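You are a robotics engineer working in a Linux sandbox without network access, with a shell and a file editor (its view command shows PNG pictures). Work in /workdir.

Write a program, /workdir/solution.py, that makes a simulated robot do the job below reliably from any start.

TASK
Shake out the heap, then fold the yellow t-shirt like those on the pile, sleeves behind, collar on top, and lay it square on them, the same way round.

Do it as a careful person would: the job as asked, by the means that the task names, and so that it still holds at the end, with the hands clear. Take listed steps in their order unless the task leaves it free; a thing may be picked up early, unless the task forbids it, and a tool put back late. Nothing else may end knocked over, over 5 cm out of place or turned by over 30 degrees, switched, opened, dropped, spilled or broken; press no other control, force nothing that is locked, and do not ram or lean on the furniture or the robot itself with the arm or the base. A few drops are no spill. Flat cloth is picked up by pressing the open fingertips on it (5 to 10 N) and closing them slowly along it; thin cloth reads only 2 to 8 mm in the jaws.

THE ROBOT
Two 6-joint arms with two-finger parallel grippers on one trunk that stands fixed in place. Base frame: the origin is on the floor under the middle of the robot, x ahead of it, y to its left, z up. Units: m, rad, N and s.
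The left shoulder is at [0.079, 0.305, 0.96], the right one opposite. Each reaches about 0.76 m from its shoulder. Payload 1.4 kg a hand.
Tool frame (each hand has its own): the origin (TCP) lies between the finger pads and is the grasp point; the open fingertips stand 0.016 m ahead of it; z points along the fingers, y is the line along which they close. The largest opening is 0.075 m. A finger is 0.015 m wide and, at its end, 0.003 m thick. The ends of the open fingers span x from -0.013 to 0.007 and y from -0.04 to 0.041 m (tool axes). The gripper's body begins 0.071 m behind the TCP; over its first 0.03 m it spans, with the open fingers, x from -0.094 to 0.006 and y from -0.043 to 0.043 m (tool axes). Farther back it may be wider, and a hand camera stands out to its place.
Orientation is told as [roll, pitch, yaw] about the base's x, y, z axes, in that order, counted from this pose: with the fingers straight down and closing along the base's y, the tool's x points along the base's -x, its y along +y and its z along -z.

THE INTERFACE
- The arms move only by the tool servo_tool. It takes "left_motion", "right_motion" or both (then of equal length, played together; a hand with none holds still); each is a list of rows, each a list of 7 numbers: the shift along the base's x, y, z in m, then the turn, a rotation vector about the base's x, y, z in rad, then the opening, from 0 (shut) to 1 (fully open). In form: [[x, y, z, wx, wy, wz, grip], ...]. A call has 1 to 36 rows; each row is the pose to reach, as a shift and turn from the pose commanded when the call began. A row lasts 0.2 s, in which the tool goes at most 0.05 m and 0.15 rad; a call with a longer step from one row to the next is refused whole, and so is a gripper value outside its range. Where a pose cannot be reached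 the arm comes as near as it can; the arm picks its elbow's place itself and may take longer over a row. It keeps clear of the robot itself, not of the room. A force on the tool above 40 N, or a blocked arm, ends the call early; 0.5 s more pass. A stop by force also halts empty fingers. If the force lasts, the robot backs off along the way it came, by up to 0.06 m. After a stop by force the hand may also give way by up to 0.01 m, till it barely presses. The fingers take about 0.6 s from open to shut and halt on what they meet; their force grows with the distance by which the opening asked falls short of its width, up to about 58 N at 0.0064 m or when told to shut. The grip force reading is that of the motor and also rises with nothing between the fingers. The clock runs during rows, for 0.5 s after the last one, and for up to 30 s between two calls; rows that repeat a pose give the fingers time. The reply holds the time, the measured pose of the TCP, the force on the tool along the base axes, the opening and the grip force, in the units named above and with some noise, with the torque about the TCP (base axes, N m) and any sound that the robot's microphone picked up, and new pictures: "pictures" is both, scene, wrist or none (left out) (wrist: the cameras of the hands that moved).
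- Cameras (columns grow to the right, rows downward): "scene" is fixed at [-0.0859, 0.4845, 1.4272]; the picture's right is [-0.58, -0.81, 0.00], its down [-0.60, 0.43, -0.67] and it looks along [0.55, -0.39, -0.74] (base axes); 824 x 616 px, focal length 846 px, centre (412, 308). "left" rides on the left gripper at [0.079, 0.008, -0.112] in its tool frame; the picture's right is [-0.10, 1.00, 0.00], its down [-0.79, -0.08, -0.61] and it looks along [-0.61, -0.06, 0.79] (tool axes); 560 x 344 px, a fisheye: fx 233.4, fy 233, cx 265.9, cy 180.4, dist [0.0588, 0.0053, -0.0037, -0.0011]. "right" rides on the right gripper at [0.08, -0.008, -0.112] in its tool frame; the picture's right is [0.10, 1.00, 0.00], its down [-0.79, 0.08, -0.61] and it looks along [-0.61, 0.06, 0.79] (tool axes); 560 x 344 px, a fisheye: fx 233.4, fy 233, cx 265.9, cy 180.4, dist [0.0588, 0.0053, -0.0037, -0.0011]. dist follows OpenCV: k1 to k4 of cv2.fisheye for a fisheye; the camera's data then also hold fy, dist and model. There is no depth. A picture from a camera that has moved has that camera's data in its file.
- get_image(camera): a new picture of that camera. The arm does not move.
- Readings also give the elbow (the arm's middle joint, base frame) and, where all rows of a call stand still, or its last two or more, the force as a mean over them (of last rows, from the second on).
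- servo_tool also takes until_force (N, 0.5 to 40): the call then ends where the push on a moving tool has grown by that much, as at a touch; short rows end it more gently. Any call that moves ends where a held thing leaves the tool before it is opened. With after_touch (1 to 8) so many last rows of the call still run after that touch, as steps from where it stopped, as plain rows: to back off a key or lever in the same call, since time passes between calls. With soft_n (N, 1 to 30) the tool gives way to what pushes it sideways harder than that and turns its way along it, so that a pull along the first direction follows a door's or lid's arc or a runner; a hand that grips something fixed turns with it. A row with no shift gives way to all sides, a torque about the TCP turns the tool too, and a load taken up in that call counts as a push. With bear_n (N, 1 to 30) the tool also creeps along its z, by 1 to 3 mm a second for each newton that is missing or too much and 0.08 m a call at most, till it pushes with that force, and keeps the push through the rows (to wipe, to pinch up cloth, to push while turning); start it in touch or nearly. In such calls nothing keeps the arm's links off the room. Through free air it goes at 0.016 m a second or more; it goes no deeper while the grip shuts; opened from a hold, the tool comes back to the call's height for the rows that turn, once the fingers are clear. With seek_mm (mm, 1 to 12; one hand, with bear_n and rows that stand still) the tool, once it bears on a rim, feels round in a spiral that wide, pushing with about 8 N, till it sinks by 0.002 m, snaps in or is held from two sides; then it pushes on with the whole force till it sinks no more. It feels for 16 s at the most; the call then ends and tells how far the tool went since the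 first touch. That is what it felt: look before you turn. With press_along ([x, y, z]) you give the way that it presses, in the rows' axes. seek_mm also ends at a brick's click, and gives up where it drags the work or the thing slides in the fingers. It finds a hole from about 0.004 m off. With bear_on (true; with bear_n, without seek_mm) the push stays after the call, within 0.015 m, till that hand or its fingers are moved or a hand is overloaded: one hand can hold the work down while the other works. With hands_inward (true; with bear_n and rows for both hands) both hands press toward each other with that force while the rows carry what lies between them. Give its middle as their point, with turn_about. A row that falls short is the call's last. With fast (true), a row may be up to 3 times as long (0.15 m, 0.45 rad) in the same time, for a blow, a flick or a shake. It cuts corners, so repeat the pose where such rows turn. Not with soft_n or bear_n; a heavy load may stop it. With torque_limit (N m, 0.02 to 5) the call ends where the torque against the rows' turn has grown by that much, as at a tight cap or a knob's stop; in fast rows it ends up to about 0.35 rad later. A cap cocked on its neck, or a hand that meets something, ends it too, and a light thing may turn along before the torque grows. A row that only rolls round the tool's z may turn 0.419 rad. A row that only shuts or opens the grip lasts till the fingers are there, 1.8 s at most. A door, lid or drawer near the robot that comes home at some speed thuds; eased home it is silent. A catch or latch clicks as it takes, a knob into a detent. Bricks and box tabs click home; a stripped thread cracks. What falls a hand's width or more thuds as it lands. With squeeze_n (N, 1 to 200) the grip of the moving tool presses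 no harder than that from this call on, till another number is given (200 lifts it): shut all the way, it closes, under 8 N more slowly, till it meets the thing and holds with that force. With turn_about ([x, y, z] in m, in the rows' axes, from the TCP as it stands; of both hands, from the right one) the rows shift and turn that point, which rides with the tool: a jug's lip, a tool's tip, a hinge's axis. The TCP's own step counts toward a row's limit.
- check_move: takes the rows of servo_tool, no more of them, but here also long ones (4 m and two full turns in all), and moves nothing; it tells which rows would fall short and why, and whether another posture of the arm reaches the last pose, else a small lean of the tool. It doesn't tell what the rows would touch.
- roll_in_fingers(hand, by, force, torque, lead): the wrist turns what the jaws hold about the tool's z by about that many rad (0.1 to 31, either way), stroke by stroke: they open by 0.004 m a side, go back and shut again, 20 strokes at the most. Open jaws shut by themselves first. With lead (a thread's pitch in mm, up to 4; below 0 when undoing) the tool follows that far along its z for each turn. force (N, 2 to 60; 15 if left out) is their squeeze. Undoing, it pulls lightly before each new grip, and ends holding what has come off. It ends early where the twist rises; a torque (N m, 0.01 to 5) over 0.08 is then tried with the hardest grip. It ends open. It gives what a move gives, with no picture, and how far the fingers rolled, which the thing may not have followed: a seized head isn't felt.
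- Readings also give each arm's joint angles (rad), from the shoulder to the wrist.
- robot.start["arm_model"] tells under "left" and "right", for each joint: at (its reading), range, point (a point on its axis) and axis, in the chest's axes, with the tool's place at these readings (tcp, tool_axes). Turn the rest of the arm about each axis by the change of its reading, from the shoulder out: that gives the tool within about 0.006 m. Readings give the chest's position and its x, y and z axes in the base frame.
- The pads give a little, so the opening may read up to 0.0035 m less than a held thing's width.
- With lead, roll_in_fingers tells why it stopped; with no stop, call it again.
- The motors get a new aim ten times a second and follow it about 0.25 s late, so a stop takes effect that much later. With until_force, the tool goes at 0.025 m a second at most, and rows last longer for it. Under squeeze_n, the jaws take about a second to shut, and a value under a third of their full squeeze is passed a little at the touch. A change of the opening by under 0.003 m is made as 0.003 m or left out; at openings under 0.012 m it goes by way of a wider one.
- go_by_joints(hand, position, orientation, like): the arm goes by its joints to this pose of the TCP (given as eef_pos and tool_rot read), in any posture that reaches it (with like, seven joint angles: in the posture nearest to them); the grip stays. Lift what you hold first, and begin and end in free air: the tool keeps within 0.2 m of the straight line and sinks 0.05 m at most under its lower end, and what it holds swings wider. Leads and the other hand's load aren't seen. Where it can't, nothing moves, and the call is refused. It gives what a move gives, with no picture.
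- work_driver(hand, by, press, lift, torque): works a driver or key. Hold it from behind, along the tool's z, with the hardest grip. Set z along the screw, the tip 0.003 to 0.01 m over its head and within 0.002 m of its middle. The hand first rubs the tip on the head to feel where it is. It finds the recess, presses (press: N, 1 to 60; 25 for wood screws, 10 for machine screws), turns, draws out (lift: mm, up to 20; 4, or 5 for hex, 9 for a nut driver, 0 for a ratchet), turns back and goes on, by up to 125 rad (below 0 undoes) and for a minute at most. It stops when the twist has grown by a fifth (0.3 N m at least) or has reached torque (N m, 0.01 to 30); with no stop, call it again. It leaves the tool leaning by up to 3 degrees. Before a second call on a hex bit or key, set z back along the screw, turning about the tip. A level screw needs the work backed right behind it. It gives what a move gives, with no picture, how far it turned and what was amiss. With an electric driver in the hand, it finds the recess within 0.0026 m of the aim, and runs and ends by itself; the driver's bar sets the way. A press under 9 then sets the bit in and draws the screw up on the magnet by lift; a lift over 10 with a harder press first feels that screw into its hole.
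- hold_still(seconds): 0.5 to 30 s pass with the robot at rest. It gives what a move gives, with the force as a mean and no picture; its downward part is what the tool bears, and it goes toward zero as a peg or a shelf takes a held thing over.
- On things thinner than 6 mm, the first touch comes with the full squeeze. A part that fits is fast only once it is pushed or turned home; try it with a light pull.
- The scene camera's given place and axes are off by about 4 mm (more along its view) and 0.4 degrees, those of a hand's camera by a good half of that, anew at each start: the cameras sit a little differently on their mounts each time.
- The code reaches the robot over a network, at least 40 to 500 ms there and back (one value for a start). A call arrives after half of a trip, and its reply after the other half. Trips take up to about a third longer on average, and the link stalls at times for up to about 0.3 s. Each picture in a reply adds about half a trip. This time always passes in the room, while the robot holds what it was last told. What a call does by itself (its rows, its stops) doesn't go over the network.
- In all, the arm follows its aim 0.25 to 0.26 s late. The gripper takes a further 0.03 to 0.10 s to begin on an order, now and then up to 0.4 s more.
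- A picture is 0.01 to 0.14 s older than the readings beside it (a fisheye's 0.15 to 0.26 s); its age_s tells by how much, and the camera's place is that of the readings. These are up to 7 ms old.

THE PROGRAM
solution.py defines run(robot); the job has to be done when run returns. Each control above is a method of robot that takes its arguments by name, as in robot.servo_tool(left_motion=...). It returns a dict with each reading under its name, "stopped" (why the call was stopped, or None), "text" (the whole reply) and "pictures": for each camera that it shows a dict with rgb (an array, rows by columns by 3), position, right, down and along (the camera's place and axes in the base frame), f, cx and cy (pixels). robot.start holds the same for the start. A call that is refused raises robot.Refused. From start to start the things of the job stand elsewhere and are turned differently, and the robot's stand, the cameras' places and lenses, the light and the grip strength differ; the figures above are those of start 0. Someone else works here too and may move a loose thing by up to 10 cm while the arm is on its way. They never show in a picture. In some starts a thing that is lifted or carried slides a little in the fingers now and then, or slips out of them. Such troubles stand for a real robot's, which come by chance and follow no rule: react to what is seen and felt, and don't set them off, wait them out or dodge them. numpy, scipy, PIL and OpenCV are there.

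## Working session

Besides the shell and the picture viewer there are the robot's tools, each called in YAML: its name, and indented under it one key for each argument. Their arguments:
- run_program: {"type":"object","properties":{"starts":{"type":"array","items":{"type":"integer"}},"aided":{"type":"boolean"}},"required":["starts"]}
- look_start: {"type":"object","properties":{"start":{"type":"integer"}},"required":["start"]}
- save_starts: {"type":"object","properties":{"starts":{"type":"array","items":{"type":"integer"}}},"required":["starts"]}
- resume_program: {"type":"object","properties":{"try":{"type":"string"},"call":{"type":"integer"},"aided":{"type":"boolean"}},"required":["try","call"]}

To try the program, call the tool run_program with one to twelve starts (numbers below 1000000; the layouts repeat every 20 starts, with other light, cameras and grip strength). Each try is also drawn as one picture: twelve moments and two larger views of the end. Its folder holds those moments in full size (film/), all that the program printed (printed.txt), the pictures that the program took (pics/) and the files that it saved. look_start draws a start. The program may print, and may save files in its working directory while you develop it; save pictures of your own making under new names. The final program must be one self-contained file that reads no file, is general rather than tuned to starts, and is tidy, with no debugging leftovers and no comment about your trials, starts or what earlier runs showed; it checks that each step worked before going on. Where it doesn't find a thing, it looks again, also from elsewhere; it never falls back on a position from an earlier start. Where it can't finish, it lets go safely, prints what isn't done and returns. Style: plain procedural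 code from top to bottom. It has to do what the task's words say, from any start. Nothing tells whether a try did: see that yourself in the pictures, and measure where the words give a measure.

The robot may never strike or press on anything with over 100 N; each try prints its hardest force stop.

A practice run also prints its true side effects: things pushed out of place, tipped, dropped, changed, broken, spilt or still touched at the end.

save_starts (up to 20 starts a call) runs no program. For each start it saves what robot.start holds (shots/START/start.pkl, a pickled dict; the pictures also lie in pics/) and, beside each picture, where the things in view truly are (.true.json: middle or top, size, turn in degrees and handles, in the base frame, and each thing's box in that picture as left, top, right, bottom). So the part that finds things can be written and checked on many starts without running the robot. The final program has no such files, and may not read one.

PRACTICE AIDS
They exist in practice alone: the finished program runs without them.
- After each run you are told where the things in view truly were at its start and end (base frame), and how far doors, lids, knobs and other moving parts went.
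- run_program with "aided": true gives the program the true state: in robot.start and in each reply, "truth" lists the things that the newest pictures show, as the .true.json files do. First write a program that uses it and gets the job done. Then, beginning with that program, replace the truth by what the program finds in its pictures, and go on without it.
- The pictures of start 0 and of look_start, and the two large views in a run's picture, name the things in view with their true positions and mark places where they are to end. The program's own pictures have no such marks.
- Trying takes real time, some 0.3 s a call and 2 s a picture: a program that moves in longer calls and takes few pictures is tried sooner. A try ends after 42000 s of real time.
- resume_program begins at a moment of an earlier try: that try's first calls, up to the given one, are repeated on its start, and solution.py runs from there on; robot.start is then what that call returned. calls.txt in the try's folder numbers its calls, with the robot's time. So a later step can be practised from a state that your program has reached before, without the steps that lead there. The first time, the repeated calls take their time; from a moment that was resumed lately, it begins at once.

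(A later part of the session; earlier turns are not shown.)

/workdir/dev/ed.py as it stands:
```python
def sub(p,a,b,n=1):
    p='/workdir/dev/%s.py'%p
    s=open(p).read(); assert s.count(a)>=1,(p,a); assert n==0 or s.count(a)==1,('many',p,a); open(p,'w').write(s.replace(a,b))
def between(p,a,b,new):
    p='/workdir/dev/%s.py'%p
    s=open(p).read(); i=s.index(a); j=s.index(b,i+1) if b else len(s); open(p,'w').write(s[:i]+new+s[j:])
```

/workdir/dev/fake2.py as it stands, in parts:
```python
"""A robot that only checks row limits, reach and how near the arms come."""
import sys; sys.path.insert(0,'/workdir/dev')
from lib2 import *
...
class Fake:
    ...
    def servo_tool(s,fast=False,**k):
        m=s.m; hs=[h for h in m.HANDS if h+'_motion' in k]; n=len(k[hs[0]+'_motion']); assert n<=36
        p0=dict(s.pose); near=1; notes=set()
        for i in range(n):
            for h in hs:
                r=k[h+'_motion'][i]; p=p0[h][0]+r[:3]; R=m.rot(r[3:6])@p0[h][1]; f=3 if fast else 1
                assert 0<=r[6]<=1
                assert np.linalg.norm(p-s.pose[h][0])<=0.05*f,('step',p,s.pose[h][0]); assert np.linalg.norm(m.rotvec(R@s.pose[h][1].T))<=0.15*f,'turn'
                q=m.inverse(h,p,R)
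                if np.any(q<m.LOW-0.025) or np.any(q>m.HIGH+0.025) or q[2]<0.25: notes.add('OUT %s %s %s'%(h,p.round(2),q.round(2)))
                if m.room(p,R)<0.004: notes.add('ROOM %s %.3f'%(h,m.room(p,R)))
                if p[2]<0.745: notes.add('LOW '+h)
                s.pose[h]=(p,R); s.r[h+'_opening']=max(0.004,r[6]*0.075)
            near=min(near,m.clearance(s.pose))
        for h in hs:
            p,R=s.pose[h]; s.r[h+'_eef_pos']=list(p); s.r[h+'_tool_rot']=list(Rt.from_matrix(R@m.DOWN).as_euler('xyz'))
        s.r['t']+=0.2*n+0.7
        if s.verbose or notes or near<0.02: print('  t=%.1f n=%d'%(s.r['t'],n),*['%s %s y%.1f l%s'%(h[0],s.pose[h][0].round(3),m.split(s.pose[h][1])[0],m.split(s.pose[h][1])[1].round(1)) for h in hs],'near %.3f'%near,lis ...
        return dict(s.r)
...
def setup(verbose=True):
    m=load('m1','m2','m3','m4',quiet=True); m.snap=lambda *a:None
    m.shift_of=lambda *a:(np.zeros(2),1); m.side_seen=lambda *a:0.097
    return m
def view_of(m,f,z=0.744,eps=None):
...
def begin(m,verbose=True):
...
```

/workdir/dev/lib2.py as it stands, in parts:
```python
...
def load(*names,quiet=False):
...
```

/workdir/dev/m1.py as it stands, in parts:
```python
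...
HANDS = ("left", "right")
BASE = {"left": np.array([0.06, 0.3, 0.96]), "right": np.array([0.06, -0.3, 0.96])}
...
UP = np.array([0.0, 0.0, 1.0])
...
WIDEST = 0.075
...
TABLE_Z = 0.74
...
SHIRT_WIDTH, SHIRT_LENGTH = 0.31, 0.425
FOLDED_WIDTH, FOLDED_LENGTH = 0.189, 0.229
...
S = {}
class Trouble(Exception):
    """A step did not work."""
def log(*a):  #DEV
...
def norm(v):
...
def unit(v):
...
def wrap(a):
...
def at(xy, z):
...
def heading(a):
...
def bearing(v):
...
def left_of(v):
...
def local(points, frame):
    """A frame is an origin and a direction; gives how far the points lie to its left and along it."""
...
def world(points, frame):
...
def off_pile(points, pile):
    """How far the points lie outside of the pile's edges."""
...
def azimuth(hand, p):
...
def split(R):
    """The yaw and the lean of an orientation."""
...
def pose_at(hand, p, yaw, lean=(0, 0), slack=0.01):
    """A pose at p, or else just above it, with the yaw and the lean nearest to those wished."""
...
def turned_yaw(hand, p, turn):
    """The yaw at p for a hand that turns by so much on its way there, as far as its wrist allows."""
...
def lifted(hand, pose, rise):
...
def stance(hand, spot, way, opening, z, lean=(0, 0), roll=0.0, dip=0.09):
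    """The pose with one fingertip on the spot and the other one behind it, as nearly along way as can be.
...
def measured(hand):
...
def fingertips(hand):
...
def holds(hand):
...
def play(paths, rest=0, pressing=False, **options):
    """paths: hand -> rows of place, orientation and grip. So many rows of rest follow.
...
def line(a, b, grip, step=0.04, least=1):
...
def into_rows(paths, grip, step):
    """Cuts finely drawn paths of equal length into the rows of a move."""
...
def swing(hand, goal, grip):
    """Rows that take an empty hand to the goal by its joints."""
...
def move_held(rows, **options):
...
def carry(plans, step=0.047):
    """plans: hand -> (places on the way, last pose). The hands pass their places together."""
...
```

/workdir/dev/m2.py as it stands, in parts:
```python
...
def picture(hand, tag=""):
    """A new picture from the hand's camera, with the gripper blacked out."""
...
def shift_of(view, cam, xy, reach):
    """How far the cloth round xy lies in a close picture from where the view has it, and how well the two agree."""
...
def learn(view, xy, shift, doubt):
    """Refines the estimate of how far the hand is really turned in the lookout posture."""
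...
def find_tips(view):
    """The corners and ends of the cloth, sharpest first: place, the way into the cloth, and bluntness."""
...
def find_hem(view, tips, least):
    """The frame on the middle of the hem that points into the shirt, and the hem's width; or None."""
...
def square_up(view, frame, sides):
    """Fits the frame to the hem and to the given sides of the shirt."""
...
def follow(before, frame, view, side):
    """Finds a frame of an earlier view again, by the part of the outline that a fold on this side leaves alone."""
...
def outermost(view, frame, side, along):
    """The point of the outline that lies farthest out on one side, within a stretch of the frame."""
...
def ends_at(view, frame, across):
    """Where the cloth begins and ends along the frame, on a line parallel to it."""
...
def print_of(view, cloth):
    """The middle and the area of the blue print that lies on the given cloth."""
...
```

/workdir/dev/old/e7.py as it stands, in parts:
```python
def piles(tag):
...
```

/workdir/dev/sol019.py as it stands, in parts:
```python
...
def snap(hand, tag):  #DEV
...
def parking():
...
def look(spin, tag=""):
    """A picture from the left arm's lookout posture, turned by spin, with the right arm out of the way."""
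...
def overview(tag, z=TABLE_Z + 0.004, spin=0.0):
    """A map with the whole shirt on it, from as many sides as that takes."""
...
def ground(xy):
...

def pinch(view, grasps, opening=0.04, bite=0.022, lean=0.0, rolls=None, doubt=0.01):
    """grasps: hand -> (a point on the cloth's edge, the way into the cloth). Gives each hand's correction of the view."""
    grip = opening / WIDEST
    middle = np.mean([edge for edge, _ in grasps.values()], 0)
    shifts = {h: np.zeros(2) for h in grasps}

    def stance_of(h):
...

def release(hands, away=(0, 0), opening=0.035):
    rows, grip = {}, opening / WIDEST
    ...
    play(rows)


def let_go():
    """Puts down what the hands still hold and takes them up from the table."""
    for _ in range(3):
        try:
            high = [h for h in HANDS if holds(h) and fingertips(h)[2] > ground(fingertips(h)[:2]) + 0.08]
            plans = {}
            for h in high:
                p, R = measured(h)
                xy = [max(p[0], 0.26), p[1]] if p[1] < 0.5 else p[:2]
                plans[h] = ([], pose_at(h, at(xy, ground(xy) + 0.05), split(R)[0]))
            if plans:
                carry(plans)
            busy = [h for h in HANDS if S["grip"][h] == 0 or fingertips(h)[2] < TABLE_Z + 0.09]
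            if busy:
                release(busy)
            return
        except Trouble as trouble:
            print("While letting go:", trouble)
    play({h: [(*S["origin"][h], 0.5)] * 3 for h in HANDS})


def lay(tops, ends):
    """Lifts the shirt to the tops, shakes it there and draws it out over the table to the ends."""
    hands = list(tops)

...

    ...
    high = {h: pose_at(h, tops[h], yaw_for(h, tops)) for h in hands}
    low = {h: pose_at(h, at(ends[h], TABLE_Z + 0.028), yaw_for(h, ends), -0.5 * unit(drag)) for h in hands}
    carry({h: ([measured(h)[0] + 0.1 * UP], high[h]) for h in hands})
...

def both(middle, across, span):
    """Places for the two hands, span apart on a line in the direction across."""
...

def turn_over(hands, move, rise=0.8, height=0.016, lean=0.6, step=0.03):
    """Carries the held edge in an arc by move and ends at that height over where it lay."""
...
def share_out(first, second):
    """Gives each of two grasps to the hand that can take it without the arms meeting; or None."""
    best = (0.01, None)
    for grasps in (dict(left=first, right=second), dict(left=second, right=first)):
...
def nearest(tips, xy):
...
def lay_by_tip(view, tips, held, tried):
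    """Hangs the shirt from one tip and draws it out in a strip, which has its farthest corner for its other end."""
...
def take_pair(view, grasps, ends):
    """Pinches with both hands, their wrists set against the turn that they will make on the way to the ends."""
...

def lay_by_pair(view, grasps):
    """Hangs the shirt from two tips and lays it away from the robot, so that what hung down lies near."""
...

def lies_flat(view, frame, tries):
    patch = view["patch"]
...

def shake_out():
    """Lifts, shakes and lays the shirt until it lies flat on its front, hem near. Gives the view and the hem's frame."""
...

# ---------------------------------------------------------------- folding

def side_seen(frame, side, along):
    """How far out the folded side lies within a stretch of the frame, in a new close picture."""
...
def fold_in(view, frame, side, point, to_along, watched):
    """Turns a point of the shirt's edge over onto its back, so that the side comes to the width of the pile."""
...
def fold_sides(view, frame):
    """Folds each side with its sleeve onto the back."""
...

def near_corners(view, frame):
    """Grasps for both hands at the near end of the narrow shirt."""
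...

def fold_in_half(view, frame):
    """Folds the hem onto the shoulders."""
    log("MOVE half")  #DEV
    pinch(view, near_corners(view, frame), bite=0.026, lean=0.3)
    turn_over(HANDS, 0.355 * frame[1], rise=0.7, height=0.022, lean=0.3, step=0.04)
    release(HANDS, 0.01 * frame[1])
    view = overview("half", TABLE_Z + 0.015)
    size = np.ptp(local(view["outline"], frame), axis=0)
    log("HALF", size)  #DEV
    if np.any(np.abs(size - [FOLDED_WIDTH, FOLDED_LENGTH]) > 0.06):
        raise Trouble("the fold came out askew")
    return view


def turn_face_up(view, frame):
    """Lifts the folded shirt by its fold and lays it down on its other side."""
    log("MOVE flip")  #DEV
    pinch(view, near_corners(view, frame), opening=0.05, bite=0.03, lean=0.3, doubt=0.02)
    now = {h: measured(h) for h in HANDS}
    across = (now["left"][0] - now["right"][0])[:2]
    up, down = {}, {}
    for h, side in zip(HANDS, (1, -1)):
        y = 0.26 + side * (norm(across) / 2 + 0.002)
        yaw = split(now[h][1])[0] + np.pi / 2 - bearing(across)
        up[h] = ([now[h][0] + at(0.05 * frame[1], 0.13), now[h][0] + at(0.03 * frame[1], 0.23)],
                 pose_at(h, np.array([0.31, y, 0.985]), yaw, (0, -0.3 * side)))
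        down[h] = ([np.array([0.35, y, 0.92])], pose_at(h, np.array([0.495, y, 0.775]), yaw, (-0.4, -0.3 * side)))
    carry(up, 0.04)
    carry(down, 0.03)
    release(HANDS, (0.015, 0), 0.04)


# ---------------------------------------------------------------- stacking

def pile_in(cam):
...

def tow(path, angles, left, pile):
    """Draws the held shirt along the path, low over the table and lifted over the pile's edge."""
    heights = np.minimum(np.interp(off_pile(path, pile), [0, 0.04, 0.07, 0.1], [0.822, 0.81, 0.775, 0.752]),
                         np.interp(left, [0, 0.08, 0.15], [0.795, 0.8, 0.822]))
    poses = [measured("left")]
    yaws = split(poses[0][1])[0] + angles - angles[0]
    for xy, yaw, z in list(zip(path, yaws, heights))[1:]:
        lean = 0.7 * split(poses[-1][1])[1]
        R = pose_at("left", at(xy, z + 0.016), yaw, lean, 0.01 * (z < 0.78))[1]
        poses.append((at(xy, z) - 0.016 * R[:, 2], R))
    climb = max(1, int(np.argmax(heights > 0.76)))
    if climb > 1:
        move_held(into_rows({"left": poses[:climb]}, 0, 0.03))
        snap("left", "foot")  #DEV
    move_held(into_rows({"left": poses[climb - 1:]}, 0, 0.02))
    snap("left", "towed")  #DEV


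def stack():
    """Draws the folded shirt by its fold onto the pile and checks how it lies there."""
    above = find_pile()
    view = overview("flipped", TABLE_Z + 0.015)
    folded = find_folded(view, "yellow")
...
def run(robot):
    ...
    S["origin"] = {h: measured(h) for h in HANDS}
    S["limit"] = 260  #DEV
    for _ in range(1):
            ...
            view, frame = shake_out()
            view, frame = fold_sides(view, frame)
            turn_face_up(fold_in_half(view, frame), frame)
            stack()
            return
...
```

View /workdir/view/a.png

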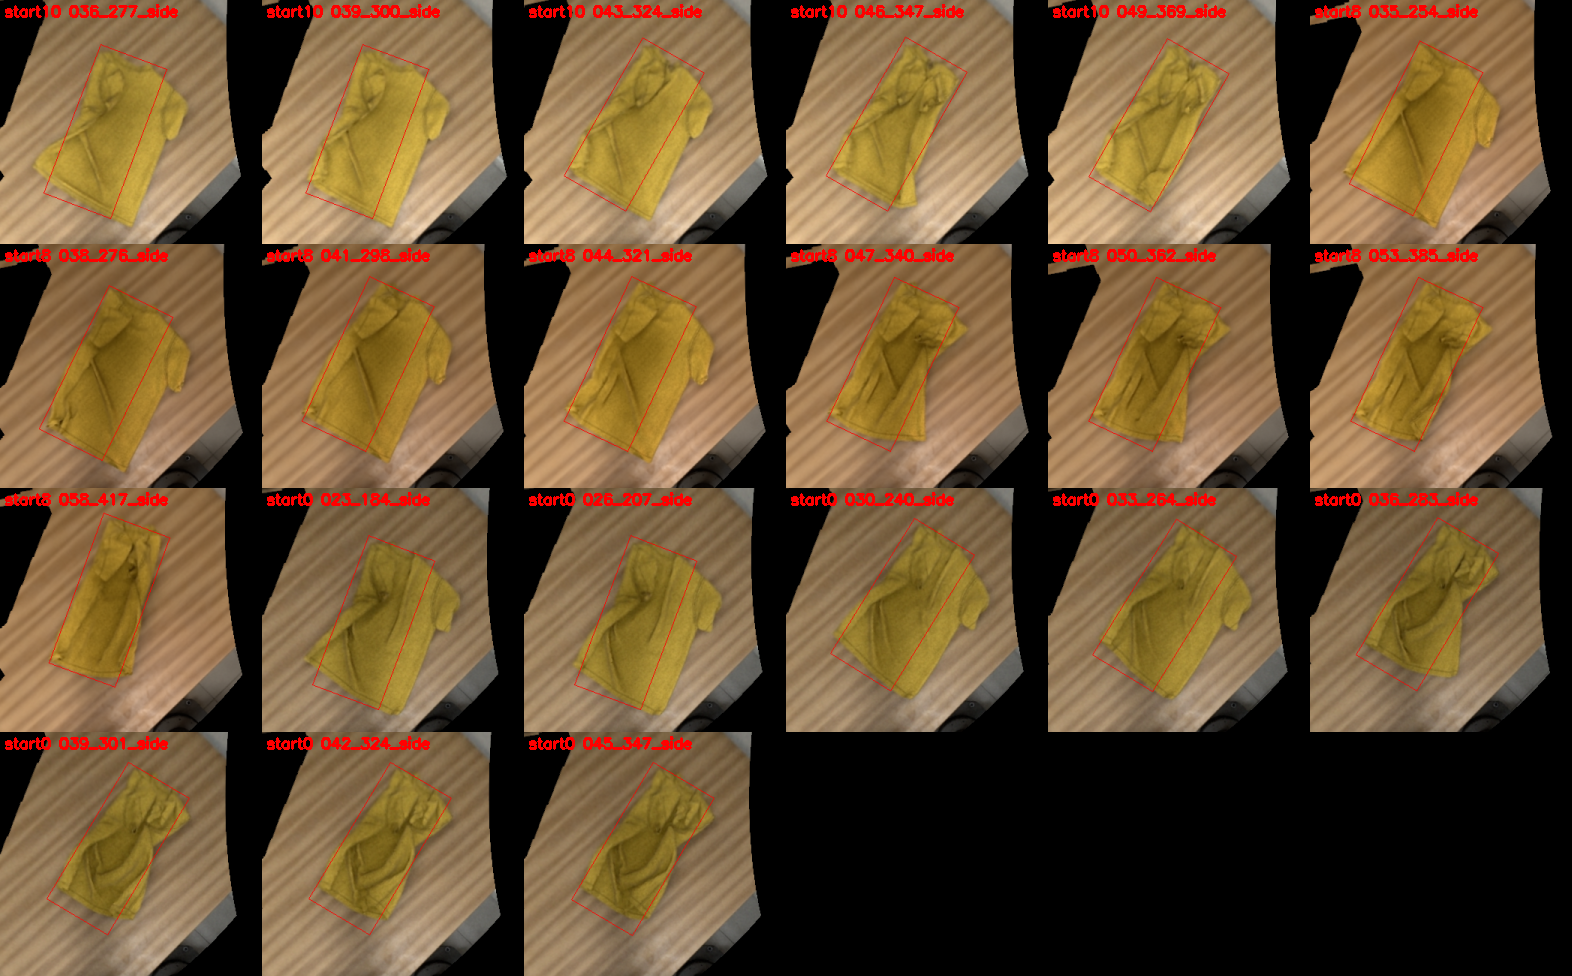

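```bash
cd /workdir/dev; python3 - <<'E'
from ed import *
between('m3','def pinch(','def release(','''def press_and_close(stances, opening):
    """Presses the open fingertips on the cloth with about 8 N and closes them along it."""
    rows, grip = {}, opening / WIDEST
    for h, (p, R, _) in stances.items():
        high, near, deep = ((p + z * UP, R) for z in (0.032, 0.012, 0.008 * norm(R[:2, 2]) - 0.007))
        rows[h] = swing(h, high, grip) + line(high, near, grip, 0.021) + line(near, deep, grip, 0.007)
    play(rows, pressing=True)
    for _ in range(4):
        lack = {h: 8 - S["reply"][h + "_force"][2] for h in stances}
        rows = {h: [(S["origin"][h][0] - np.clip(lack[h] / 1200, -0.008, 0.006) * UP, R, grip)]
                for h, (_, R, _) in stances.items() if abs(lack[h]) > 3}
        if not rows:
            break
        play(rows, pressing=True)
    play({h: [(S["origin"][h][0] + at(axis, 0) * opening / 2 * slid, R, grip * (1 - shut))
              for slid, shut in ((0.5, 0.25), (0.75, 0.5), (1, 0.75), (1, 1))]
          for h, (_, R, axis) in stances.items()}, pressing=True)


def pinch(view, grasps, opening=0.04, bite=0.022, lean=0.0, rolls=None, doubt=0.01):
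    """grasps: hand -> (a point on the cloth's edge, the way into the cloth)."""
    grip = opening / WIDEST
    middle = np.mean([edge for edge, _ in grasps.values()], 0)
    shifts = {h: np.zeros(2) for h in grasps}
    rolls = dict(rolls or {h: 0 for h in grasps})

    def stance_of(h, deeper=0.0, dip=0.09):
        edge, way = grasps[h]
        spot = edge + shifts[h] + (bite + deeper) * way
        found = stance(h, spot, way, opening, ground(spot), lean * unit(middle - edge), rolls[h], dip)
        if not found:
            raise Trouble("the shirt's edge is out of reach")
        rolls[h] = wrap(split(found[1])[0] - azimuth(h, spot))
        return found

    rows = {}
    for h in grasps:
        pose = stance_of(h)[:2]
        high = lifted(h, pose, 0.11)
        rows[h] = swing(h, high, grip) + line(high, lifted(h, pose, 0.06), grip, 0.03)
        log("PINCH", h, grasps[h], split(pose[1]), "r %.3f" % norm(pose[0][:2] - BASE[h][:2]))  #DEV
    play(rows, rest=1)
    for h, (edge, _) in grasps.items():
        shifts[h], agreement = shift_of(view, picture(h, "hover"), edge, 0.08)
        log("shift", h, shifts[h], "agree %.2f" % agreement)  #DEV
        if norm(shifts[h]) > 0.025:
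            play({h: swing(h, lifted(h, stance_of(h)[:2], 0.06), grip)}, rest=2)
            shifts[h], agreement = shift_of(view, picture(h, "hover"), edge, 0.08)
            log("shift again", h, shifts[h], "agree %.2f" % agreement)  #DEV
        if agreement < 0.5:
            raise Trouble("the shirt is not where it lay")
        learn(view, edge, shifts[h], doubt if h == "left" else 2 * doubt)
    log("eps", np.linalg.solve(S["weight"], S["evidence"]))  #DEV
    empty = list(grasps)
    for deeper, dip in ((0, 0.09), (0.006, 0.16), (0.012, 0.02)):
        press_and_close({h: stance_of(h, deeper, dip) for h in empty}, opening)
        empty = [h for h in empty if not holds(h)]
        if not empty:
            return
        log("EMPTY", empty)  #DEV
        for h in empty: snap(h, "empty")  #DEV
        play({h: line(S["origin"][h], lifted(h, measured(h), 0.04), grip, least=3) for h in empty})
    stances = {h: stance_of(h, 0.006, 0.04) for h in empty}  #DEV
    play({h: line(measured(h), (p - 0.008 * R[:, 2], R), grip, 0.025, least=3) for h, (p, R, _) in stances.items()})  #DEV
    play({h: [(p + 0.004 * R[:, 2] + at(axis, 0) * opening / 2 * slid, R, grip * (1 - shut)) for slid, shut in ((0, 0), (0, 0), (0, 0), (0.5, 0.25), (0.75, 0.5), (1, 0.75), (1, 1))] for h, (p, R, axis) in stances.items()}, bear_n=5)  #DEV
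    log("BEAR", [holds(h) for h in empty])  #DEV
    if all(map(holds, empty)): return  #DEV
    raise Trouble("the fingers got no hold on the shirt")


''')
between('m3','def let_go(','def lay(','''def let_go():
    """Puts down what the hands still hold, well on the table, and takes them up from it."""
    for _ in range(3):
        try:
            high = [h for h in HANDS if holds(h) and fingertips(h)[2] > ground(fingertips(h)[:2]) + 0.07]
            if high:
                middle = np.mean([measured(h)[0] for h in high], 0)
                move = at([0.44, 0.28 if "left" in high else 0.15], middle[2]) - middle
                plans = {}
                for h in high:
                    p = measured(h)[0] + move
                    low = at(p, TABLE_Z + 0.05)
                    plans[h] = ([p], pose_at(h, low, turned_yaw(h, low, 0)))
                carry(plans)
            busy = [h for h in HANDS if S["grip"][h] == 0 or fingertips(h)[2] < TABLE_Z + 0.09]
            if busy:
                release(busy)
            return
        except Trouble as trouble:
            print("While letting go:", trouble)
    play({h: [(*S["origin"][h], 0.5)] * 3 for h in HANDS})


''')
sub('m3','low = {h: pose_at(h, at(ends[h], TABLE_Z + 0.028)','low = {h: pose_at(h, at(ends[h], TABLE_Z + 0.032)')
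between('m3','def turn_over(',None,'''def turn_over(hands, way, steps, lean, step):
    """Carries the held edge through steps of distance along way and height; the fingers end leaning back."""
    plans = {}
    for h in hands:
        R, tip = measured(h)[1], fingertips(h)
        yaw, tilt = split(R)
        kept = tilt - (tilt @ way) * way if len(hands) > 1 else np.zeros(2)
        tips = [tip + at(gone * way, height) for gone, height in steps]
        R_end = pose_at(h, tips[-1] + 0.016 * UP, yaw, kept - lean * way)[1]
        points = [p - 0.016 * unit(R[:, 2] + (R_end - R)[:, 2] * (k + 1) / len(tips)) for k, p in enumerate(tips)]
        plans[h] = (points[:-1], pose_at(h, points[-1], yaw, split(R_end)[1]))
    carry(plans, step)


''')
# ---- m4
sub('m4','best = (0.01, None)','best = (0.05, None)')
between('m4','def lay_by_pair(','def lies_flat(','''def lay_by_pair(view, grasps, end):
    """Hangs the shirt from two tips and lays it away from the robot, so that what hung down lies near."""
    top, end = np.array([0.26, 0.3, 1.21]), np.array(end)
    span = min(take_pair(view, grasps, both(end, 1.31, 0.45)) - 0.005, 0.46)
    way = lay(both(top, 1.31, span), both(end, 1.31, span))
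    held = [fingertips(h)[:2] for h in HANDS]
    release(HANDS, 0.015 * way)
    return held


def lay_by_hem(view, grasps):
    """Hangs the shirt from its hem and lays it flat toward the robot."""
    top, end, span = np.array([0.664, 0.2, 1.23]), np.array([0.265, 0.315]), SHIRT_WIDTH - 0.035
    span = min(take_pair(view, grasps, both(end, 1.29, span)) + 0.04, span)
    way = lay(both(top, 1.29, span), both(end, 1.29, span))
    held = [fingertips(h)[:2] for h in HANDS]
    release(HANDS, 0.015 * way)
    return held


def change_hands(view, grasps):
    """Lays the hem down so that each hand can take the corner that the other one had."""
    top, end, span = np.array([0.33, 0.43, 1.2]), np.array([0.39, 0.3]), SHIRT_WIDTH - 0.035
    span = min(take_pair(view, grasps, both(end, 1.05, span)) + 0.02, span)
    way = lay(both(top, 1.1, span), both(end, 1.05, span))
    pivot = fingertips("right")[:2]
    release(["right"], 0.015 * way)
    play(parking())
    arc = [at(pivot + (span - 0.01) * heading(a), TABLE_Z + 0.035) for a in np.linspace(1.05, -0.8, 7)[1:]]
    carry({"left": (arc[:-1], pose_at("left", arc[-1], turned_yaw("left", arc[-1], -1.85)))}, 0.035)
    held = [pivot, fingertips("left")[:2]]
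    release(["left"], 0.015 * unit(arc[-1] - arc[-2])[:2])
    return held


def edge_near(view, xy, way):
    """A grasp on the edge that lies just behind xy."""
    u, w = local(view["outline"], (xy - 0.02 * way, way)).T
    return view["outline"][np.argmin(np.hypot(2 * u, w))], way


''')
between('m4','def shake_out(','# ---------------------------------------------------------------- folding','''def choose_pair(tips, held, last):
    """Grasps at the two ends of a strip; or at the point that hung lowest and the held tip farthest from it."""
    if last == "tip":
        far = max(tips, key=lambda tip: norm(tip[0] - held[0]))[:2]
        near = nearest(tips, held[0])
        log("   strip", norm(far[0] - near[0]))  #DEV
        return share_out(far, near) if norm(far[0] - near[0]) > 0.43 else None
    depths = [abs(local(tip[0], (held[0], unit(held[1] - held[0])))[0]) for tip in tips]
    peak = tips[np.argmax(depths)][:2]
    far = nearest(tips, max(held, key=lambda xy: norm(xy - peak[0])))
    log("   peak", max(depths), peak, far)  #DEV
    return share_out(peak, far) if max(depths) > 0.17 else None


def shake_out():
    """Lifts, shakes and lays the shirt until it lies flat on its front, hem near. Gives the view and the hem's frame."""
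    moves, held, tried = [], [], []
    for _ in range(25):
        if S["reply"]["t"] > S["limit"]: raise SystemError("time cap")  #DEV
        last, hems = moves[-1] if moves else None, sum(move not in ("tip", "pair") for move in moves)
        try:
            view = overview("after_%s" % last)
            tips = find_tips(view)
            hem = find_hem(view, tips, 0.66 if last == "hem" else 0.8)
            printed = print_of(view, view["yellow"])[1]
            log("STATE", last, "hem", hem, "print", printed)  #DEV
            grasps, move = None, "hem"
            if last == "change":
                grasps = share_out(*(edge_near(view, xy, left_of(unit(held[1] - held[0]))) for xy in held))
            elif hem:
                frame, width = hem
                squared = square_up(view, frame, (1, -1))
                if last == "hem" and printed < 0.0003 and lies_flat(view, squared, hems):
                    return view, squared
                corners = [(world([u, ends_at(view, frame, u)[0]], frame), frame[1])
                           for u in (width / 2 - 0.02, 0.02 - width / 2)]
                grasps = share_out(*corners) if hems < 5 else None
                if grasps and (printed > 0.002) != (grasps["right"] is corners[0]):
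                    move = "change"
            if not grasps and (moves[-2:] == ["tip", "tip"] or last == "pair" and moves.count("pair") < 4):
                grasps, move = choose_pair(tips, held, last), "pair"
            if not grasps:
                move, moves = "tip", moves if last == "tip" else []
            log("MOVE", move)  #DEV
            if move == "tip":
                held = lay_by_tip(view, tips, held, tried)
            elif move == "pair":
                held = lay_by_pair(view, grasps, (0.56, 0.19) if last == "tip" else (0.6, 0.21))
            else:
                held = lay_by_hem(view, grasps) if move == "hem" else change_hands(view, grasps)
            moves.append(move)
        except Trouble as trouble:
            print("While shaking out:", trouble)
            log("TROUBLE", trouble)  #DEV
            let_go()
            moves += ["failed"] * 2
    raise Trouble("the shirt would not lie flat")


''')
between('m4','def side_seen(','def near_corners(','''def fold_in(view, frame, side, point, to_along):
    """Turns a point of the shirt's edge over onto its back, so that the side comes to the width of the pile."""
    inward = -side * left_of(frame[1])
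    pinch(view, {"left": (world(point, frame), inward)})
    move = max(2 * (abs(point[0]) - 0.1005), 0.06) * inward + (to_along - point[1]) * frame[1]
    steps = [(norm(move) * (1 - math.cos(a)) / 2, 0.4 * norm(move) * math.sin(a) + 0.016 * a / np.pi)
             for a in np.linspace(0, np.pi, 7)[1:]]
    turn_over(["left"], unit(move), steps, 0.6, 0.03)
    release(["left"], 0.01 * inward)


def fold_side(view, frame, side):
    """Folds one side onto the back: the hem's corner, the sleeve, then whatever still sticks out."""
    flat = (view, frame)
    level = np.clip(outermost(view, frame, side, (0.22, 0.44))[1], 0.29, 0.35)
    for _ in range(6):
        corner, sleeve, widest = (outermost(view, frame, side, along) for along in ((0.012, 0.035), (0.2, 0.44), (0.02, 0.44)))
        log("WIDTHS", side, np.array([side * outermost(view, frame, side, (w - 0.01, w + 0.01))[0] for w in (0.025, 0.1, 0.2, 0.3, 0.37)]), "corner", corner, "sleeve", sleeve, "widest", widest)  #DEV
        if side * corner[0] > 0.125:
            point, to_along = np.array([corner[0], 0.028]), 0.043
            log("MOVE corner", side, point)  #DEV
        elif side * sleeve[0] > 0.16:
            point, to_along = sleeve, level + 0.01
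            log("MOVE sleeve", side, point)  #DEV
        elif side * widest[0] > 0.125:
            point, to_along = widest, widest[1]
            log("MOVE tuck", side, point)  #DEV
        else:
            return view, frame
        try:
            fold_in(view, frame, side, point, to_along)
        except Trouble as trouble:
            print("While folding a side:", trouble)
            log("TROUBLE", trouble)  #DEV
            let_go()
        view = overview("side")
        frame = follow(*flat, view, side)
        S["frame"] = frame  #DEV
    raise Trouble("a side would not stay folded")


''')
between('m4','def fold_in_half(','# ---------------------------------------------------------------- stacking','''def fold_in_half(view, frame):
    """Folds the hem onto the shoulders. Lifting it first draws the shirt nearer."""
    log("MOVE half")  #DEV
    pinch(view, near_corners(view, frame), bite=0.026, lean=0.3)
    turn_over(HANDS, frame[1], [(0, 0.15), (0.08, 0.15), (0.16, 0.13), (0.215, 0.075), (0.245, 0.022)], 0.3, 0.04)
    release(HANDS, 0.01 * frame[1])
    view = overview("half", TABLE_Z + 0.015)
    places = local(view["outline"], frame)
    size = np.ptp(places, axis=0)
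    log("HALF", size, places.min(0), places.max(0))  #DEV
    if np.any(np.abs(size - [FOLDED_WIDTH, FOLDED_LENGTH]) > 0.06):
        raise Trouble("the fold came out askew")
    return view, (world(places.min(0) + [size[0] / 2, 0], frame), frame[1])


def turn_face_up(view, frame):
    """Lifts the folded shirt by its fold and lays it down on its other side."""
    log("MOVE flip")  #DEV
    pinch(view, near_corners(view, frame), opening=0.05, bite=0.03, lean=0.3, doubt=0.02)
    now = {h: measured(h) for h in HANDS}
    across = (now["left"][0] - now["right"][0])[:2]
    up, down = {}, {}
    for h, side in zip(HANDS, (1, -1)):
        y = 0.24 + side * (norm(across) / 2 + 0.002)
        yaw = split(now[h][1])[0] + np.pi / 2 - bearing(across)
        up[h] = ([now[h][0] + at(0.05 * frame[1], 0.13), now[h][0] + at(0.03 * frame[1], 0.23)],
                 pose_at(h, np.array([0.27, y, 0.99]), yaw, (0, -0.3 * side)))
        down[h] = ([np.array([0.35, y, 0.92])], pose_at(h, np.array([0.5, y, 0.775]), yaw, (-0.4, -0.3 * side)))
    carry(up, 0.04)
    carry(down, 0.03)
    release(HANDS, (0.015, 0), 0.04)


''')
between('m4','def tow(path','def stack(','''def tow(path, angles, left, pile):
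    """Draws the held shirt along the path, low over the table and lifted over the pile's edge."""
    heights = np.minimum(np.interp(off_pile(path, pile), [0, 0.04, 0.07, 0.1], [0.83, 0.815, 0.775, 0.752]),
                         np.interp(left, [0, 0.08, 0.15], [0.818, 0.822, 0.83]))
    poses = [S["origin"]["left"]]
    yaws = split(poses[0][1])[0] + angles - angles[0]
    for xy, yaw, z, rest in list(zip(path, yaws, heights, left))[1:]:
        lean = 0.7 * split(poses[-1][1])[1]
        p, R = pose_at("left", at(xy, z + 0.016), yaw, lean, 0.01 * (z < 0.78))
        if rest < 0.04 and norm(split(R)[1]) > 0.35:
            break
        poses.append((p - 0.016 * (UP + R[:, 2]), R))
    log("TOW poses", len(poses), [np.round(norm(split(R)[1]), 1) for _, R in poses[::4]], poses[-1])  #DEV
    climb = max(1, int(np.argmax(heights > 0.76)))
    if climb > 1:
        move_held(into_rows({"left": poses[:climb]}, 0, 0.03))
        snap("left", "foot")  #DEV
    move_held(into_rows({"left": poses[climb - 1:]}, 0, 0.02))
    snap("left", "towed")  #DEV


''')
sub('m4','''            view, frame = fold_sides(view, frame)
            turn_face_up(fold_in_half(view, frame), frame)
''','''            for side in (1, -1):
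                view, frame = fold_side(view, frame, side)
            turn_face_up(*fold_in_half(view, frame))
''')
sub('m4','S["limit"] = 260','S["limit"] = 230')
E
python3 - <<'E'
s=open('/workdir/dev/fake2.py').read()
s=s.replace("s.r[h+'_eef_pos']=list(p);","s.r[h+'_force']=[0,0,8.]; s.r[h+'_eef_pos']=list(p);").replace("if p[2]<0.745","if p[2]<0.74").replace("; m.side_seen=lambda *a:0.097","")
open('/workdir/dev/fake2.py','w').write(s)
E
cat > /tmp/t_dry.py <<'E'
import sys; sys.path.insert(0,'/workdir/dev')
from fake2 import *
import time
m=setup(); r=begin(m)
def stage(s): print('==',s); m.look(0)
t0=time.time(); r.verbose='-v' in sys.argv
stage('tip'); v=view_of(m,'007_start0/shot_*heap.pkl'); held=m.lay_by_tip(v,m.find_tips(v),[],[])
stage('ends'); g=m.share_out((np.array([0.42,0.55]),np.array([0,-1.])),(np.array([0.42,0.05]),np.array([0,1.]))); held=m.lay_by_pair(v,g,(0.56,0.19))
stage('peak'); v=view_of(m,'007_start10/shot_*first.pkl'); tips=m.find_tips(v); g=m.share_out(m.nearest(tips,[0.3,0.2]),m.nearest(tips,[0.63,0.5])); held=m.lay_by_pair(v,g,(0.6,0.21))
stage('hem'); v=view_of(m,'007_start10/shot_*second.pkl'); fr,w=m.find_hem(v,m.find_tips(v),0.8); c=[(m.world([u,m.ends_at(v,fr,u)[0]],fr),fr[1]) for u in (w/2-0.02,0.02-w/2)]
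g=m.share_out(*c); m.lay_by_hem(v,g)
stage('change'); held=m.change_hands(v,g)
stage('hem2'); a=m.left_of(m.unit(held[1]-held[0])); g=m.share_out((held[0]-0.02*a,a),(held[1]-0.02*a,a)); print(g); m.lay_by_hem(v,g)
stage('sleeve'); v=view_of(m,'009_start10/shot_*laid.pkl'); fr=m.square_up(v,m.find_hem(v,m.find_tips(v),0.66)[0],(1,-1)); m.log=print; print(m.lies_flat(v,fr,1)); m.log=lambda *a:None
fr=(np.array([0.25,0.32]),m.heading(1.29-np.pi/2))
for s in (1,-1):
    stage('corner'); m.fold_in(v,fr,s,np.array([s*0.155,0.028]),0.043); stage('sleeve'); m.fold_in(v,fr,s,np.array([s*0.235,0.33]),0.34)
stage('half'); nc=m.near_corners; m.near_corners=lambda v,fr:{h:(m.world([u,0],fr),fr[1]) for h,u in zip(m.HANDS,(0.075,-0.075))}
v2=view_of(m,'013_start10/shot_*half.pkl',0.755); m.overview=lambda *a:v2
m.fold_in_half(v,fr); stage('flip'); m.turn_face_up(v2,(m.world([0,0.125],fr),fr[1]))
v3=view_of(m,'014_start10/shot_*flipped.pkl',0.755); m.overview=lambda *a:v3
P=pickle.load(open('/tmp/piles.pkl','rb'))
for k,t in P.items():
  for off in ((0,0),(0.012,-0.025)):
    print('== stack',k); pile=(np.array(t['centre'][:2])+off,m.heading(np.radians(t['yaw']+90))); m.pile_in=lambda c:pile
    ff=m.fit_folded; m.fit_folded=lambda votes,g,reach:(1,pile) if reach==0.04 else ff(votes,g,reach)
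    m.log=lambda *a:print(a[1],np.array(a[2]),a[3][0]) if a[0]=='TOW poses' else None
    m.stack(); m.fit_folded=ff
print(time.time()-t0)
E
python3 /tmp/t_dry.py -v 2>&1 | cut -c1-220 | sed -n '1,/== stack 1/p'
```

```text
== tip
  t=3.9 n=16 l [0.407 0.204 1.251] y1.7 l[ 0.8 -0.2] r [ 0.38 -0.23  0.98] y0.3 l[0. 0.] near 0.219 
  t=8.2 n=18 l [0.266 0.465 0.817] y0.0 l[-0.1 -0.1] near 0.349 
  t=9.9 n=5 l [0.266 0.465 0.751] y0.0 l[-0.1 -0.1] near 0.527 
  t=11.4 n=4 l [0.267 0.445 0.751] y0.0 l[-0.1 -0.1] near 0.527 
  t=14.9 n=14 l [0.42 0.6  1.34] y0.0 l[1. 1.] near 0.510 
  t=17.4 n=9 l [0.42 0.6  1.34] y0.0 l[1. 1.] near 0.513 
  t=21.7 n=18 l [0.42  0.07  0.772] y-0.0 l[0.  0.4] near 0.163 
  t=24.0 n=8 l [0.42  0.038 0.89 ] y-0.0 l[0.2 0.3] near 0.109 
== ends
  t=27.9 n=16 l [0.407 0.204 1.251] y1.7 l[ 0.8 -0.2] r [ 0.38 -0.23  0.98] y0.3 l[0. 0.] near 0.132 
  t=32.0 n=17 l [0.417 0.549 0.816] y0.0 l[ 0.  -0.1] r [0.418 0.051 0.817] y-0.0 l[0.1 0.1] near 0.228 
  t=33.7 n=5 l [0.417 0.549 0.75 ] y0.0 l[ 0.  -0.1] r [0.418 0.051 0.751] y-0.0 l[0.1 0.1] near 0.309 
  t=35.2 n=4 l [0.417 0.529 0.75 ] y0.0 l[ 0.  -0.1] r [0.418 0.071 0.751] y-0.0 l[0.1 0.1] near 0.303 
  t=38.3 n=12 l [0.318 0.518 1.21 ] y-0.3 l[0.6 0.4] r [0.202 0.082 1.21 ] y-0.3 l[0.2 0.6] near 0.213 
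  t=40.8 n=9 l [0.318 0.518 1.21 ] y-0.3 l[0.6 0.4] r [0.202 0.082 1.21 ] y-0.3 l[0.2 0.6] near 0.213 
  t=44.1 n=13 l [0.618 0.408 0.772] y-0.3 l[0.3 0.3] r [ 0.502 -0.028  0.772] y-0.3 l[0.  0.3] near 0.184 
  t=46.4 n=8 l [0.619 0.389 0.89 ] y-0.3 l[0.5 0.3] r [ 0.516 -0.045  0.888] y-0.3 l[0.1 0.4] near 0.310 
== peak
  t=50.7 n=18 l [0.407 0.204 1.251] y1.7 l[ 0.8 -0.2] r [ 0.38 -0.23  0.98] y0.3 l[0. 0.] near 0.323 
  t=55.0 n=18 l [0.618 0.514 0.816] y-0.3 l[ 0.7 -0.3] r [0.301 0.204 0.818] y-0.7 l[-0.   0.3] near 0.088 
  t=57.1 n=7 l [0.618 0.514 0.755] y-0.3 l[ 0.7 -0.3] r [0.301 0.204 0.752] y-1.0 l[-0.   0.2] near 0.100 
  t=58.6 n=4 l [0.612 0.495 0.755] y-0.3 l[ 0.7 -0.3] r [0.318 0.215 0.752] y-1.0 l[-0.   0.2] near 0.127 
  t=62.1 n=14 l [0.312 0.495 1.21 ] y0.2 l[0.5 0.6] r [0.208 0.105 1.21 ] y-0.4 l[0.3 0.6] near 0.090 
  t=64.6 n=9 l [0.312 0.495 1.21 ] y0.2 l[0.5 0.6] r [0.208 0.105 1.21 ] y-0.4 l[0.3 0.6] near 0.184 
  t=67.9 n=13 l [0.652 0.405 0.772] y0.2 l[0.5 0.3] r [0.548 0.015 0.772] y-0.4 l[0.2 0.5] near 0.155 
  t=70.2 n=8 l [0.646 0.389 0.891] y0.2 l[0.6 0.3] r [ 0.556 -0.012  0.891] y-0.4 l[0.2 0.5] near 0.295 
== hem
  t=73.9 n=15 l [0.407 0.204 1.251] y1.7 l[ 0.8 -0.2] r [ 0.38 -0.23  0.98] y0.3 l[0. 0.] near 0.306 
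  t=77.4 n=14 l [0.403 0.46  0.818] y1.3 l[ 0.  -0.2] r [0.329 0.205 0.817] y1.3 l[0.2 0.4] near 0.128 
  t=79.1 n=5 l [0.403 0.46  0.752] y1.3 l[ 0.  -0.2] r [0.329 0.205 0.754] y1.3 l[0.2 0.4] near 0.128 
  t=80.6 n=4 l [0.422 0.454 0.752] y1.3 l[ 0.  -0.2] r [0.348 0.2   0.754] y1.3 l[0.2 0.4] near 0.128 
  t=83.9 n=13 l [0.702 0.332 1.23 ] y1.3 l[1.4 0. ] r [0.626 0.068 1.23 ] y1.3 l[1.3 1. ] near 0.131 
  t=86.4 n=9 l [0.702 0.332 1.23 ] y1.3 l[1.4 0. ] r [0.626 0.068 1.23 ] y1.3 l[1.3 1. ] near 0.134 
  t=89.9 n=14 l [0.303 0.447 0.772] y1.3 l[ 0.5 -0.1] r [0.227 0.183 0.772] y1.3 l[0.  0.2] near 0.098 
  t=92.2 n=8 l [0.268 0.457 0.891] y1.3 l[ 0.5 -0.1] r [0.212 0.181 0.884] y1.3 l[-0.2  0.3] near 0.098 
== change
  t=95.5 n=13 l [0.407 0.204 1.251] y1.7 l[ 0.8 -0.2] r [ 0.38 -0.23  0.98] y0.3 l[0. 0.] near 0.131 
  t=99.0 n=14 l [0.403 0.46  0.818] y1.3 l[ 0.  -0.2] r [0.329 0.205 0.817] y1.3 l[0.2 0.4] near 0.128 
  t=100.7 n=5 l [0.403 0.46  0.752] y1.3 l[ 0.  -0.2] r [0.329 0.205 0.754] y1.3 l[0.2 0.4] near 0.128 
  t=102.2 n=4 l [0.422 0.454 0.752] y1.3 l[ 0.  -0.2] r [0.348 0.2   0.754] y1.3 l[0.2 0.4] near 0.128 
  t=105.1 n=11 l [0.392 0.553 1.2  ] y1.1 l[0.7 0.4] r [0.268 0.307 1.2  ] y1.1 l[0.5 1.4] near 0.075 
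  t=107.6 n=9 l [0.392 0.553 1.2  ] y1.1 l[0.7 0.4] r [0.268 0.307 1.2  ] y1.1 l[0.5 1.4] near 0.075 
  t=110.5 n=11 l [0.458 0.419 0.772] y1.0 l[-0.2  0.5] r [0.322 0.181 0.772] y1.1 l[-0.2  0.5] near 0.075 
  t=112.8 n=8 r [0.337 0.144 0.891] y1.1 l[-0.2  0.5] near 0.079 
  t=115.3 n=9 r [ 0.38 -0.23  0.98] y0.3 l[0. 0.] near 0.154 
  t=119.0 n=15 l [ 0.503 -0.001  0.775] y-0.8 l[ 0.2 -0.2] near 0.161 
  t=121.1 n=7 l [ 0.488 -0.005  0.89 ] y-0.8 l[ 0.2 -0.3] near 0.099 
== hem2
  t=125.8 n=20 l [0.407 0.204 1.251] y1.7 l[ 0.8 -0.2] r [ 0.38 -0.23  0.98] y0.3 l[0. 0.] near 0.106 
{'left': (array([0.304, 0.175]), array([0.719, 0.695])), 'right': (array([ 0.491, -0.019]), array([0.719, 0.695]))}
  t=130.9 n=22 l [0.303 0.177 0.817] y-0.8 l[ 0.2 -0. ] r [ 0.493 -0.02   0.817] y2.3 l[-0.   0.2] near 0.091 
  t=132.6 n=5 l [0.303 0.177 0.751] y-0.8 l[ 0.2 -0. ] r [ 0.493 -0.02   0.751] y2.3 l[-0.   0.2] near 0.108 
  t=134.1 n=4 l [0.318 0.191 0.751] y-0.8 l[ 0.2 -0. ] r [ 0.507 -0.006  0.751] y2.3 l[-0.   0.2] near 0.108 
  t=137.8 n=15 l [0.702 0.332 1.23 ] y-1.8 l[1.4 0. ] r [0.626 0.068 1.23 ] y1.3 l[1.3 1. ] near 0.088 
  t=140.3 n=9 l [0.702 0.332 1.23 ] y-1.8 l[1.4 0. ] r [0.626 0.068 1.23 ] y1.3 l[1.3 1. ] near 0.156 
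  t=143.8 n=14 l [0.303 0.447 0.772] y-1.3 l[ 0.5 -0.1] r [0.227 0.183 0.772] y1.3 l[0.  0.2] near 0.093 
  t=146.1 n=8 l [0.268 0.457 0.891] y-1.2 l[ 0.5 -0.1] r [0.212 0.181 0.884] y1.3 l[-0.2  0.3] near 0.093 
== sleeve
  t=151.4 n=23 l [0.407 0.204 1.251] y1.7 l[ 0.8 -0.2] r [ 0.38 -0.23  0.98] y0.3 l[0. 0.] near 0.123 
FLAT? body 1.000 corner 0.98 length 0.419 sleeve 0.22 (array([0.247, 0.336]), array([ 0.935, -0.355]))
True
== corner
  t=152.7 n=3 l [0.407 0.204 1.251] y1.7 l[ 0.8 -0.2] r [ 0.38 -0.23  0.98] y0.3 l[0. 0.] near 0.354 
  t=157.2 n=19 l [0.317 0.461 0.816] y-0.3 l[-0.  -0.1] near 0.348 
  t=158.9 n=5 l [0.317 0.461 0.75 ] y-0.3 l[-0.  -0.1] near 0.527 
  t=160.4 n=4 l [0.311 0.442 0.75 ] y-0.3 l[-0.  -0.1] near 0.527 
  t=162.3 n=6 l [0.294 0.323 0.763] y-0.3 l[0.1 0.6] near 0.378 
  t=164.6 n=8 l [0.287 0.287 0.882] y-0.3 l[0.1 0.6] near 0.326 
== sleeve
  t=169.3 n=20 l [0.407 0.204 1.251] y1.7 l[ 0.8 -0.2] r [ 0.38 -0.23  0.98] y0.3 l[0. 0.] near 0.286 
  t=173.4 n=17 l [0.627 0.455 0.817] y-0.3 l[ 0.6 -0.3] near 0.344 
  t=175.1 n=5 l [0.627 0.455 0.755] y-0.3 l[ 0.6 -0.3] near 0.519 
  t=176.6 n=4 l [0.622 0.436 0.755] y-0.3 l[ 0.6 -0.3] near 0.515 
  t=179.9 n=13 l [0.56  0.165 0.772] y-0.3 l[0.4 0.4] near 0.243 
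  t=182.2 n=8 l [0.54  0.136 0.891] y-0.3 l[0.5 0.4] near 0.178 
== corner
  t=186.7 n=19 l [0.407 0.204 1.251] y1.7 l[ 0.8 -0.2] r [ 0.38 -0.23  0.98] y0.3 l[0. 0.] near 0.190 
  t=191.4 n=20 l [0.23  0.165 0.819] y-0.3 l[-0.3  0.2] near 0.256 
  t=193.1 n=5 l [0.23  0.165 0.755] y-0.3 l[-0.3  0.2] near 0.285 
  t=194.6 n=4 l [0.236 0.184 0.755] y-0.3 l[-0.3  0.2] near 0.304 
  t=196.5 n=6 l [0.28  0.295 0.768] y-0.3 l[-0.2 -0.5] near 0.330 
  t=198.8 n=8 l [0.293 0.33  0.888] y-0.3 l[-0.2 -0.5] near 0.457 
== sleeve
  t=203.1 n=18 l [0.407 0.204 1.251] y1.7 l[ 0.8 -0.2] r [ 0.38 -0.23  0.98] y0.3 l[0. 0.] near 0.339 
  t=207.4 n=18 l [0.501 0.004 0.817] y-0.3 l[0.3 0. ] near 0.121 
  t=209.1 n=5 l [0.501 0.004 0.753] y-0.3 l[0.3 0. ] near 0.136 
  t=210.6 n=4 l [0.506 0.023 0.753] y-0.3 l[0.3 0. ] near 0.165 
  t=213.9 n=13 l [0.591 0.287 0.766] y-0.3 l[ 0.3 -0.6] near 0.172 
  t=216.2 n=8 l [0.58  0.323 0.886] y-0.3 l[ 0.4 -0.6] near 0.462 
== half
  t=220.1 n=16 l [0.407 0.204 1.251] y1.7 l[ 0.8 -0.2] r [ 0.38 -0.23  0.98] y0.3 l[0. 0.] near 0.334 
  t=223.8 n=15 l [0.274 0.387 0.819] y1.3 l[ 0.  -0.3] r [0.235 0.23  0.818] y-0.5 l[-0.1  0.2] near 0.061 
  t=225.9 n=7 l [0.274 0.387 0.755] y1.3 l[ 0.  -0.3] r [0.235 0.23  0.753] y-0.8 l[-0.1  0.2] near 0.047 
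  t=227.4 n=4 l [0.293 0.381 0.755] y1.3 l[ 0.  -0.3] r [0.25  0.243 0.753] y-0.8 l[-0.1  0.2] near 0.039 
  t=230.7 n=13 l [0.531 0.312 0.777] y1.3 l[-0.1 -0.1] r [0.481 0.171 0.773] y-0.8 l[0.2 0.5] near 0.052 
  t=233.0 n=8 l [0.544 0.313 0.889] y1.3 l[ 0.1 -0.1] r [0.48  0.146 0.892] y-0.8 l[0.2 0.5] near 0.068 
== flip
  t=236.1 n=12 l [0.407 0.204 1.251] y1.7 l[ 0.8 -0.2] r [ 0.38 -0.23  0.98] y0.3 l[0. 0.] near 0.107 
  t=239.6 n=14 l [0.393 0.353 0.819] y1.3 l[ 0.  -0.3] r [0.352 0.209 0.817] y1.3 l[0.2 0.5] near 0.042 
  t=241.3 n=5 l [0.393 0.353 0.755] y1.3 l[ 0.  -0.3] r [0.352 0.209 0.754] y1.3 l[0.2 0.5] near 0.042 
  t=242.8 n=4 l [0.417 0.346 0.755] y1.3 l[ 0.  -0.3] r [0.376 0.203 0.754] y1.3 l[0.2 0.5] near 0.042 
  t=245.7 n=11 l [0.27  0.316 0.99 ] y1.6 l[ 0.  -0.3] r [0.27  0.164 0.99 ] y1.6 l[0.1 0.5] near 0.039 
  t=248.6 n=11 l [0.5   0.316 0.775] y1.6 l[-0.2 -0.3] r [0.5   0.164 0.775] y1.6 l[0.1 0.9] near 0.041 
  t=250.9 n=8 l [0.524 0.328 0.892] y1.6 l[ 0.  -0.2] r [0.511 0.122 0.891] y1.6 l[0.1 0.9] near 0.078 
== stack 0
  t=255.2 n=18 l [0.11  0.656 1.251] y-2.9 l[0.1 0.8] r [ 0.38 -0.23  0.98] y0.3 l[0. 0.] near 0.182 
  t=258.3 n=12 l [0.051 0.555 0.862] y2.4 l[0. 0.] near 0.526 
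  t=265.2 n=31 l [0.553 0.279 0.817] y-1.4 l[-0.1 -0.3] near 0.369 
  t=266.9 n=5 l [0.553 0.279 0.753] y-1.4 l[-0.1 -0.3] near 0.395 
  t=268.4 n=4 l [0.528 0.277 0.753] y-1.4 l[-0.1 -0.3] near 0.406 
60 [0.3 0.1 0.3 0.5 0.6 0.6 0.7 0.7 0.6 0.6 0.4 0.1 0.  0.  0. ] [0.008 0.509 0.834]
  t=275.5 n=32 l [0.177 0.788 0.768] y1.6 l[0.1 0.2] near 0.406 
  t=280.0 n=19 l [0.008 0.509 0.834] y2.4 l[0. 0.] near 0.527 
  t=282.1 n=7 l [0.005 0.505 0.939] y2.4 l[0. 0.] near 0.517 
  t=285.2 n=12 l [0.09  0.659 1.251] y-2.8 l[0.  0.8] r [ 0.38 -0.23  0.98] y0.3 l[0. 0.] near 0.518 
== stack 0
  t=286.5 n=3 l [0.11  0.656 1.251] y-2.9 l[0.1 0.8] r [ 0.38 -0.23  0.98] y0.3 l[0. 0.] near 0.523 
  t=289.6 n=12 l [0.063 0.53  0.862] y2.4 l[0. 0.] near 0.524 
  t=296.5 n=31 l [0.553 0.279 0.817] y-1.4 l[-0.1 -0.3] near 0.369 
  t=298.2 n=5 l [0.553 0.279 0.753] y-1.4 l[-0.1 -0.3] near 0.395 
  t=299.7 n=4 l [0.528 0.277 0.753] y-1.4 l[-0.1 -0.3] near 0.406 
60 [0.3 0.1 0.3 0.5 0.6 0.6 0.6 0.6 0.6 0.5 0.3 0.1 0.  0.  0. ] [0.02  0.484 0.834]
  t=306.8 n=32 l [0.184 0.753 0.774] y1.7 l[0.  0.1] near 0.406 
  t=311.1 n=18 l [0.02  0.484 0.834] y2.4 l[0. 0.] near 0.527 
  t=313.2 n=7 l [0.017 0.48  0.939] y2.4 l[0. 0.] near 0.490 
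  t=316.3 n=12 l [0.108 0.657 1.251] y-2.8 l[0.1 0.8] r [ 0.38 -0.23  0.98] y0.3 l[0. 0.] near 0.493 
== stack 1
```

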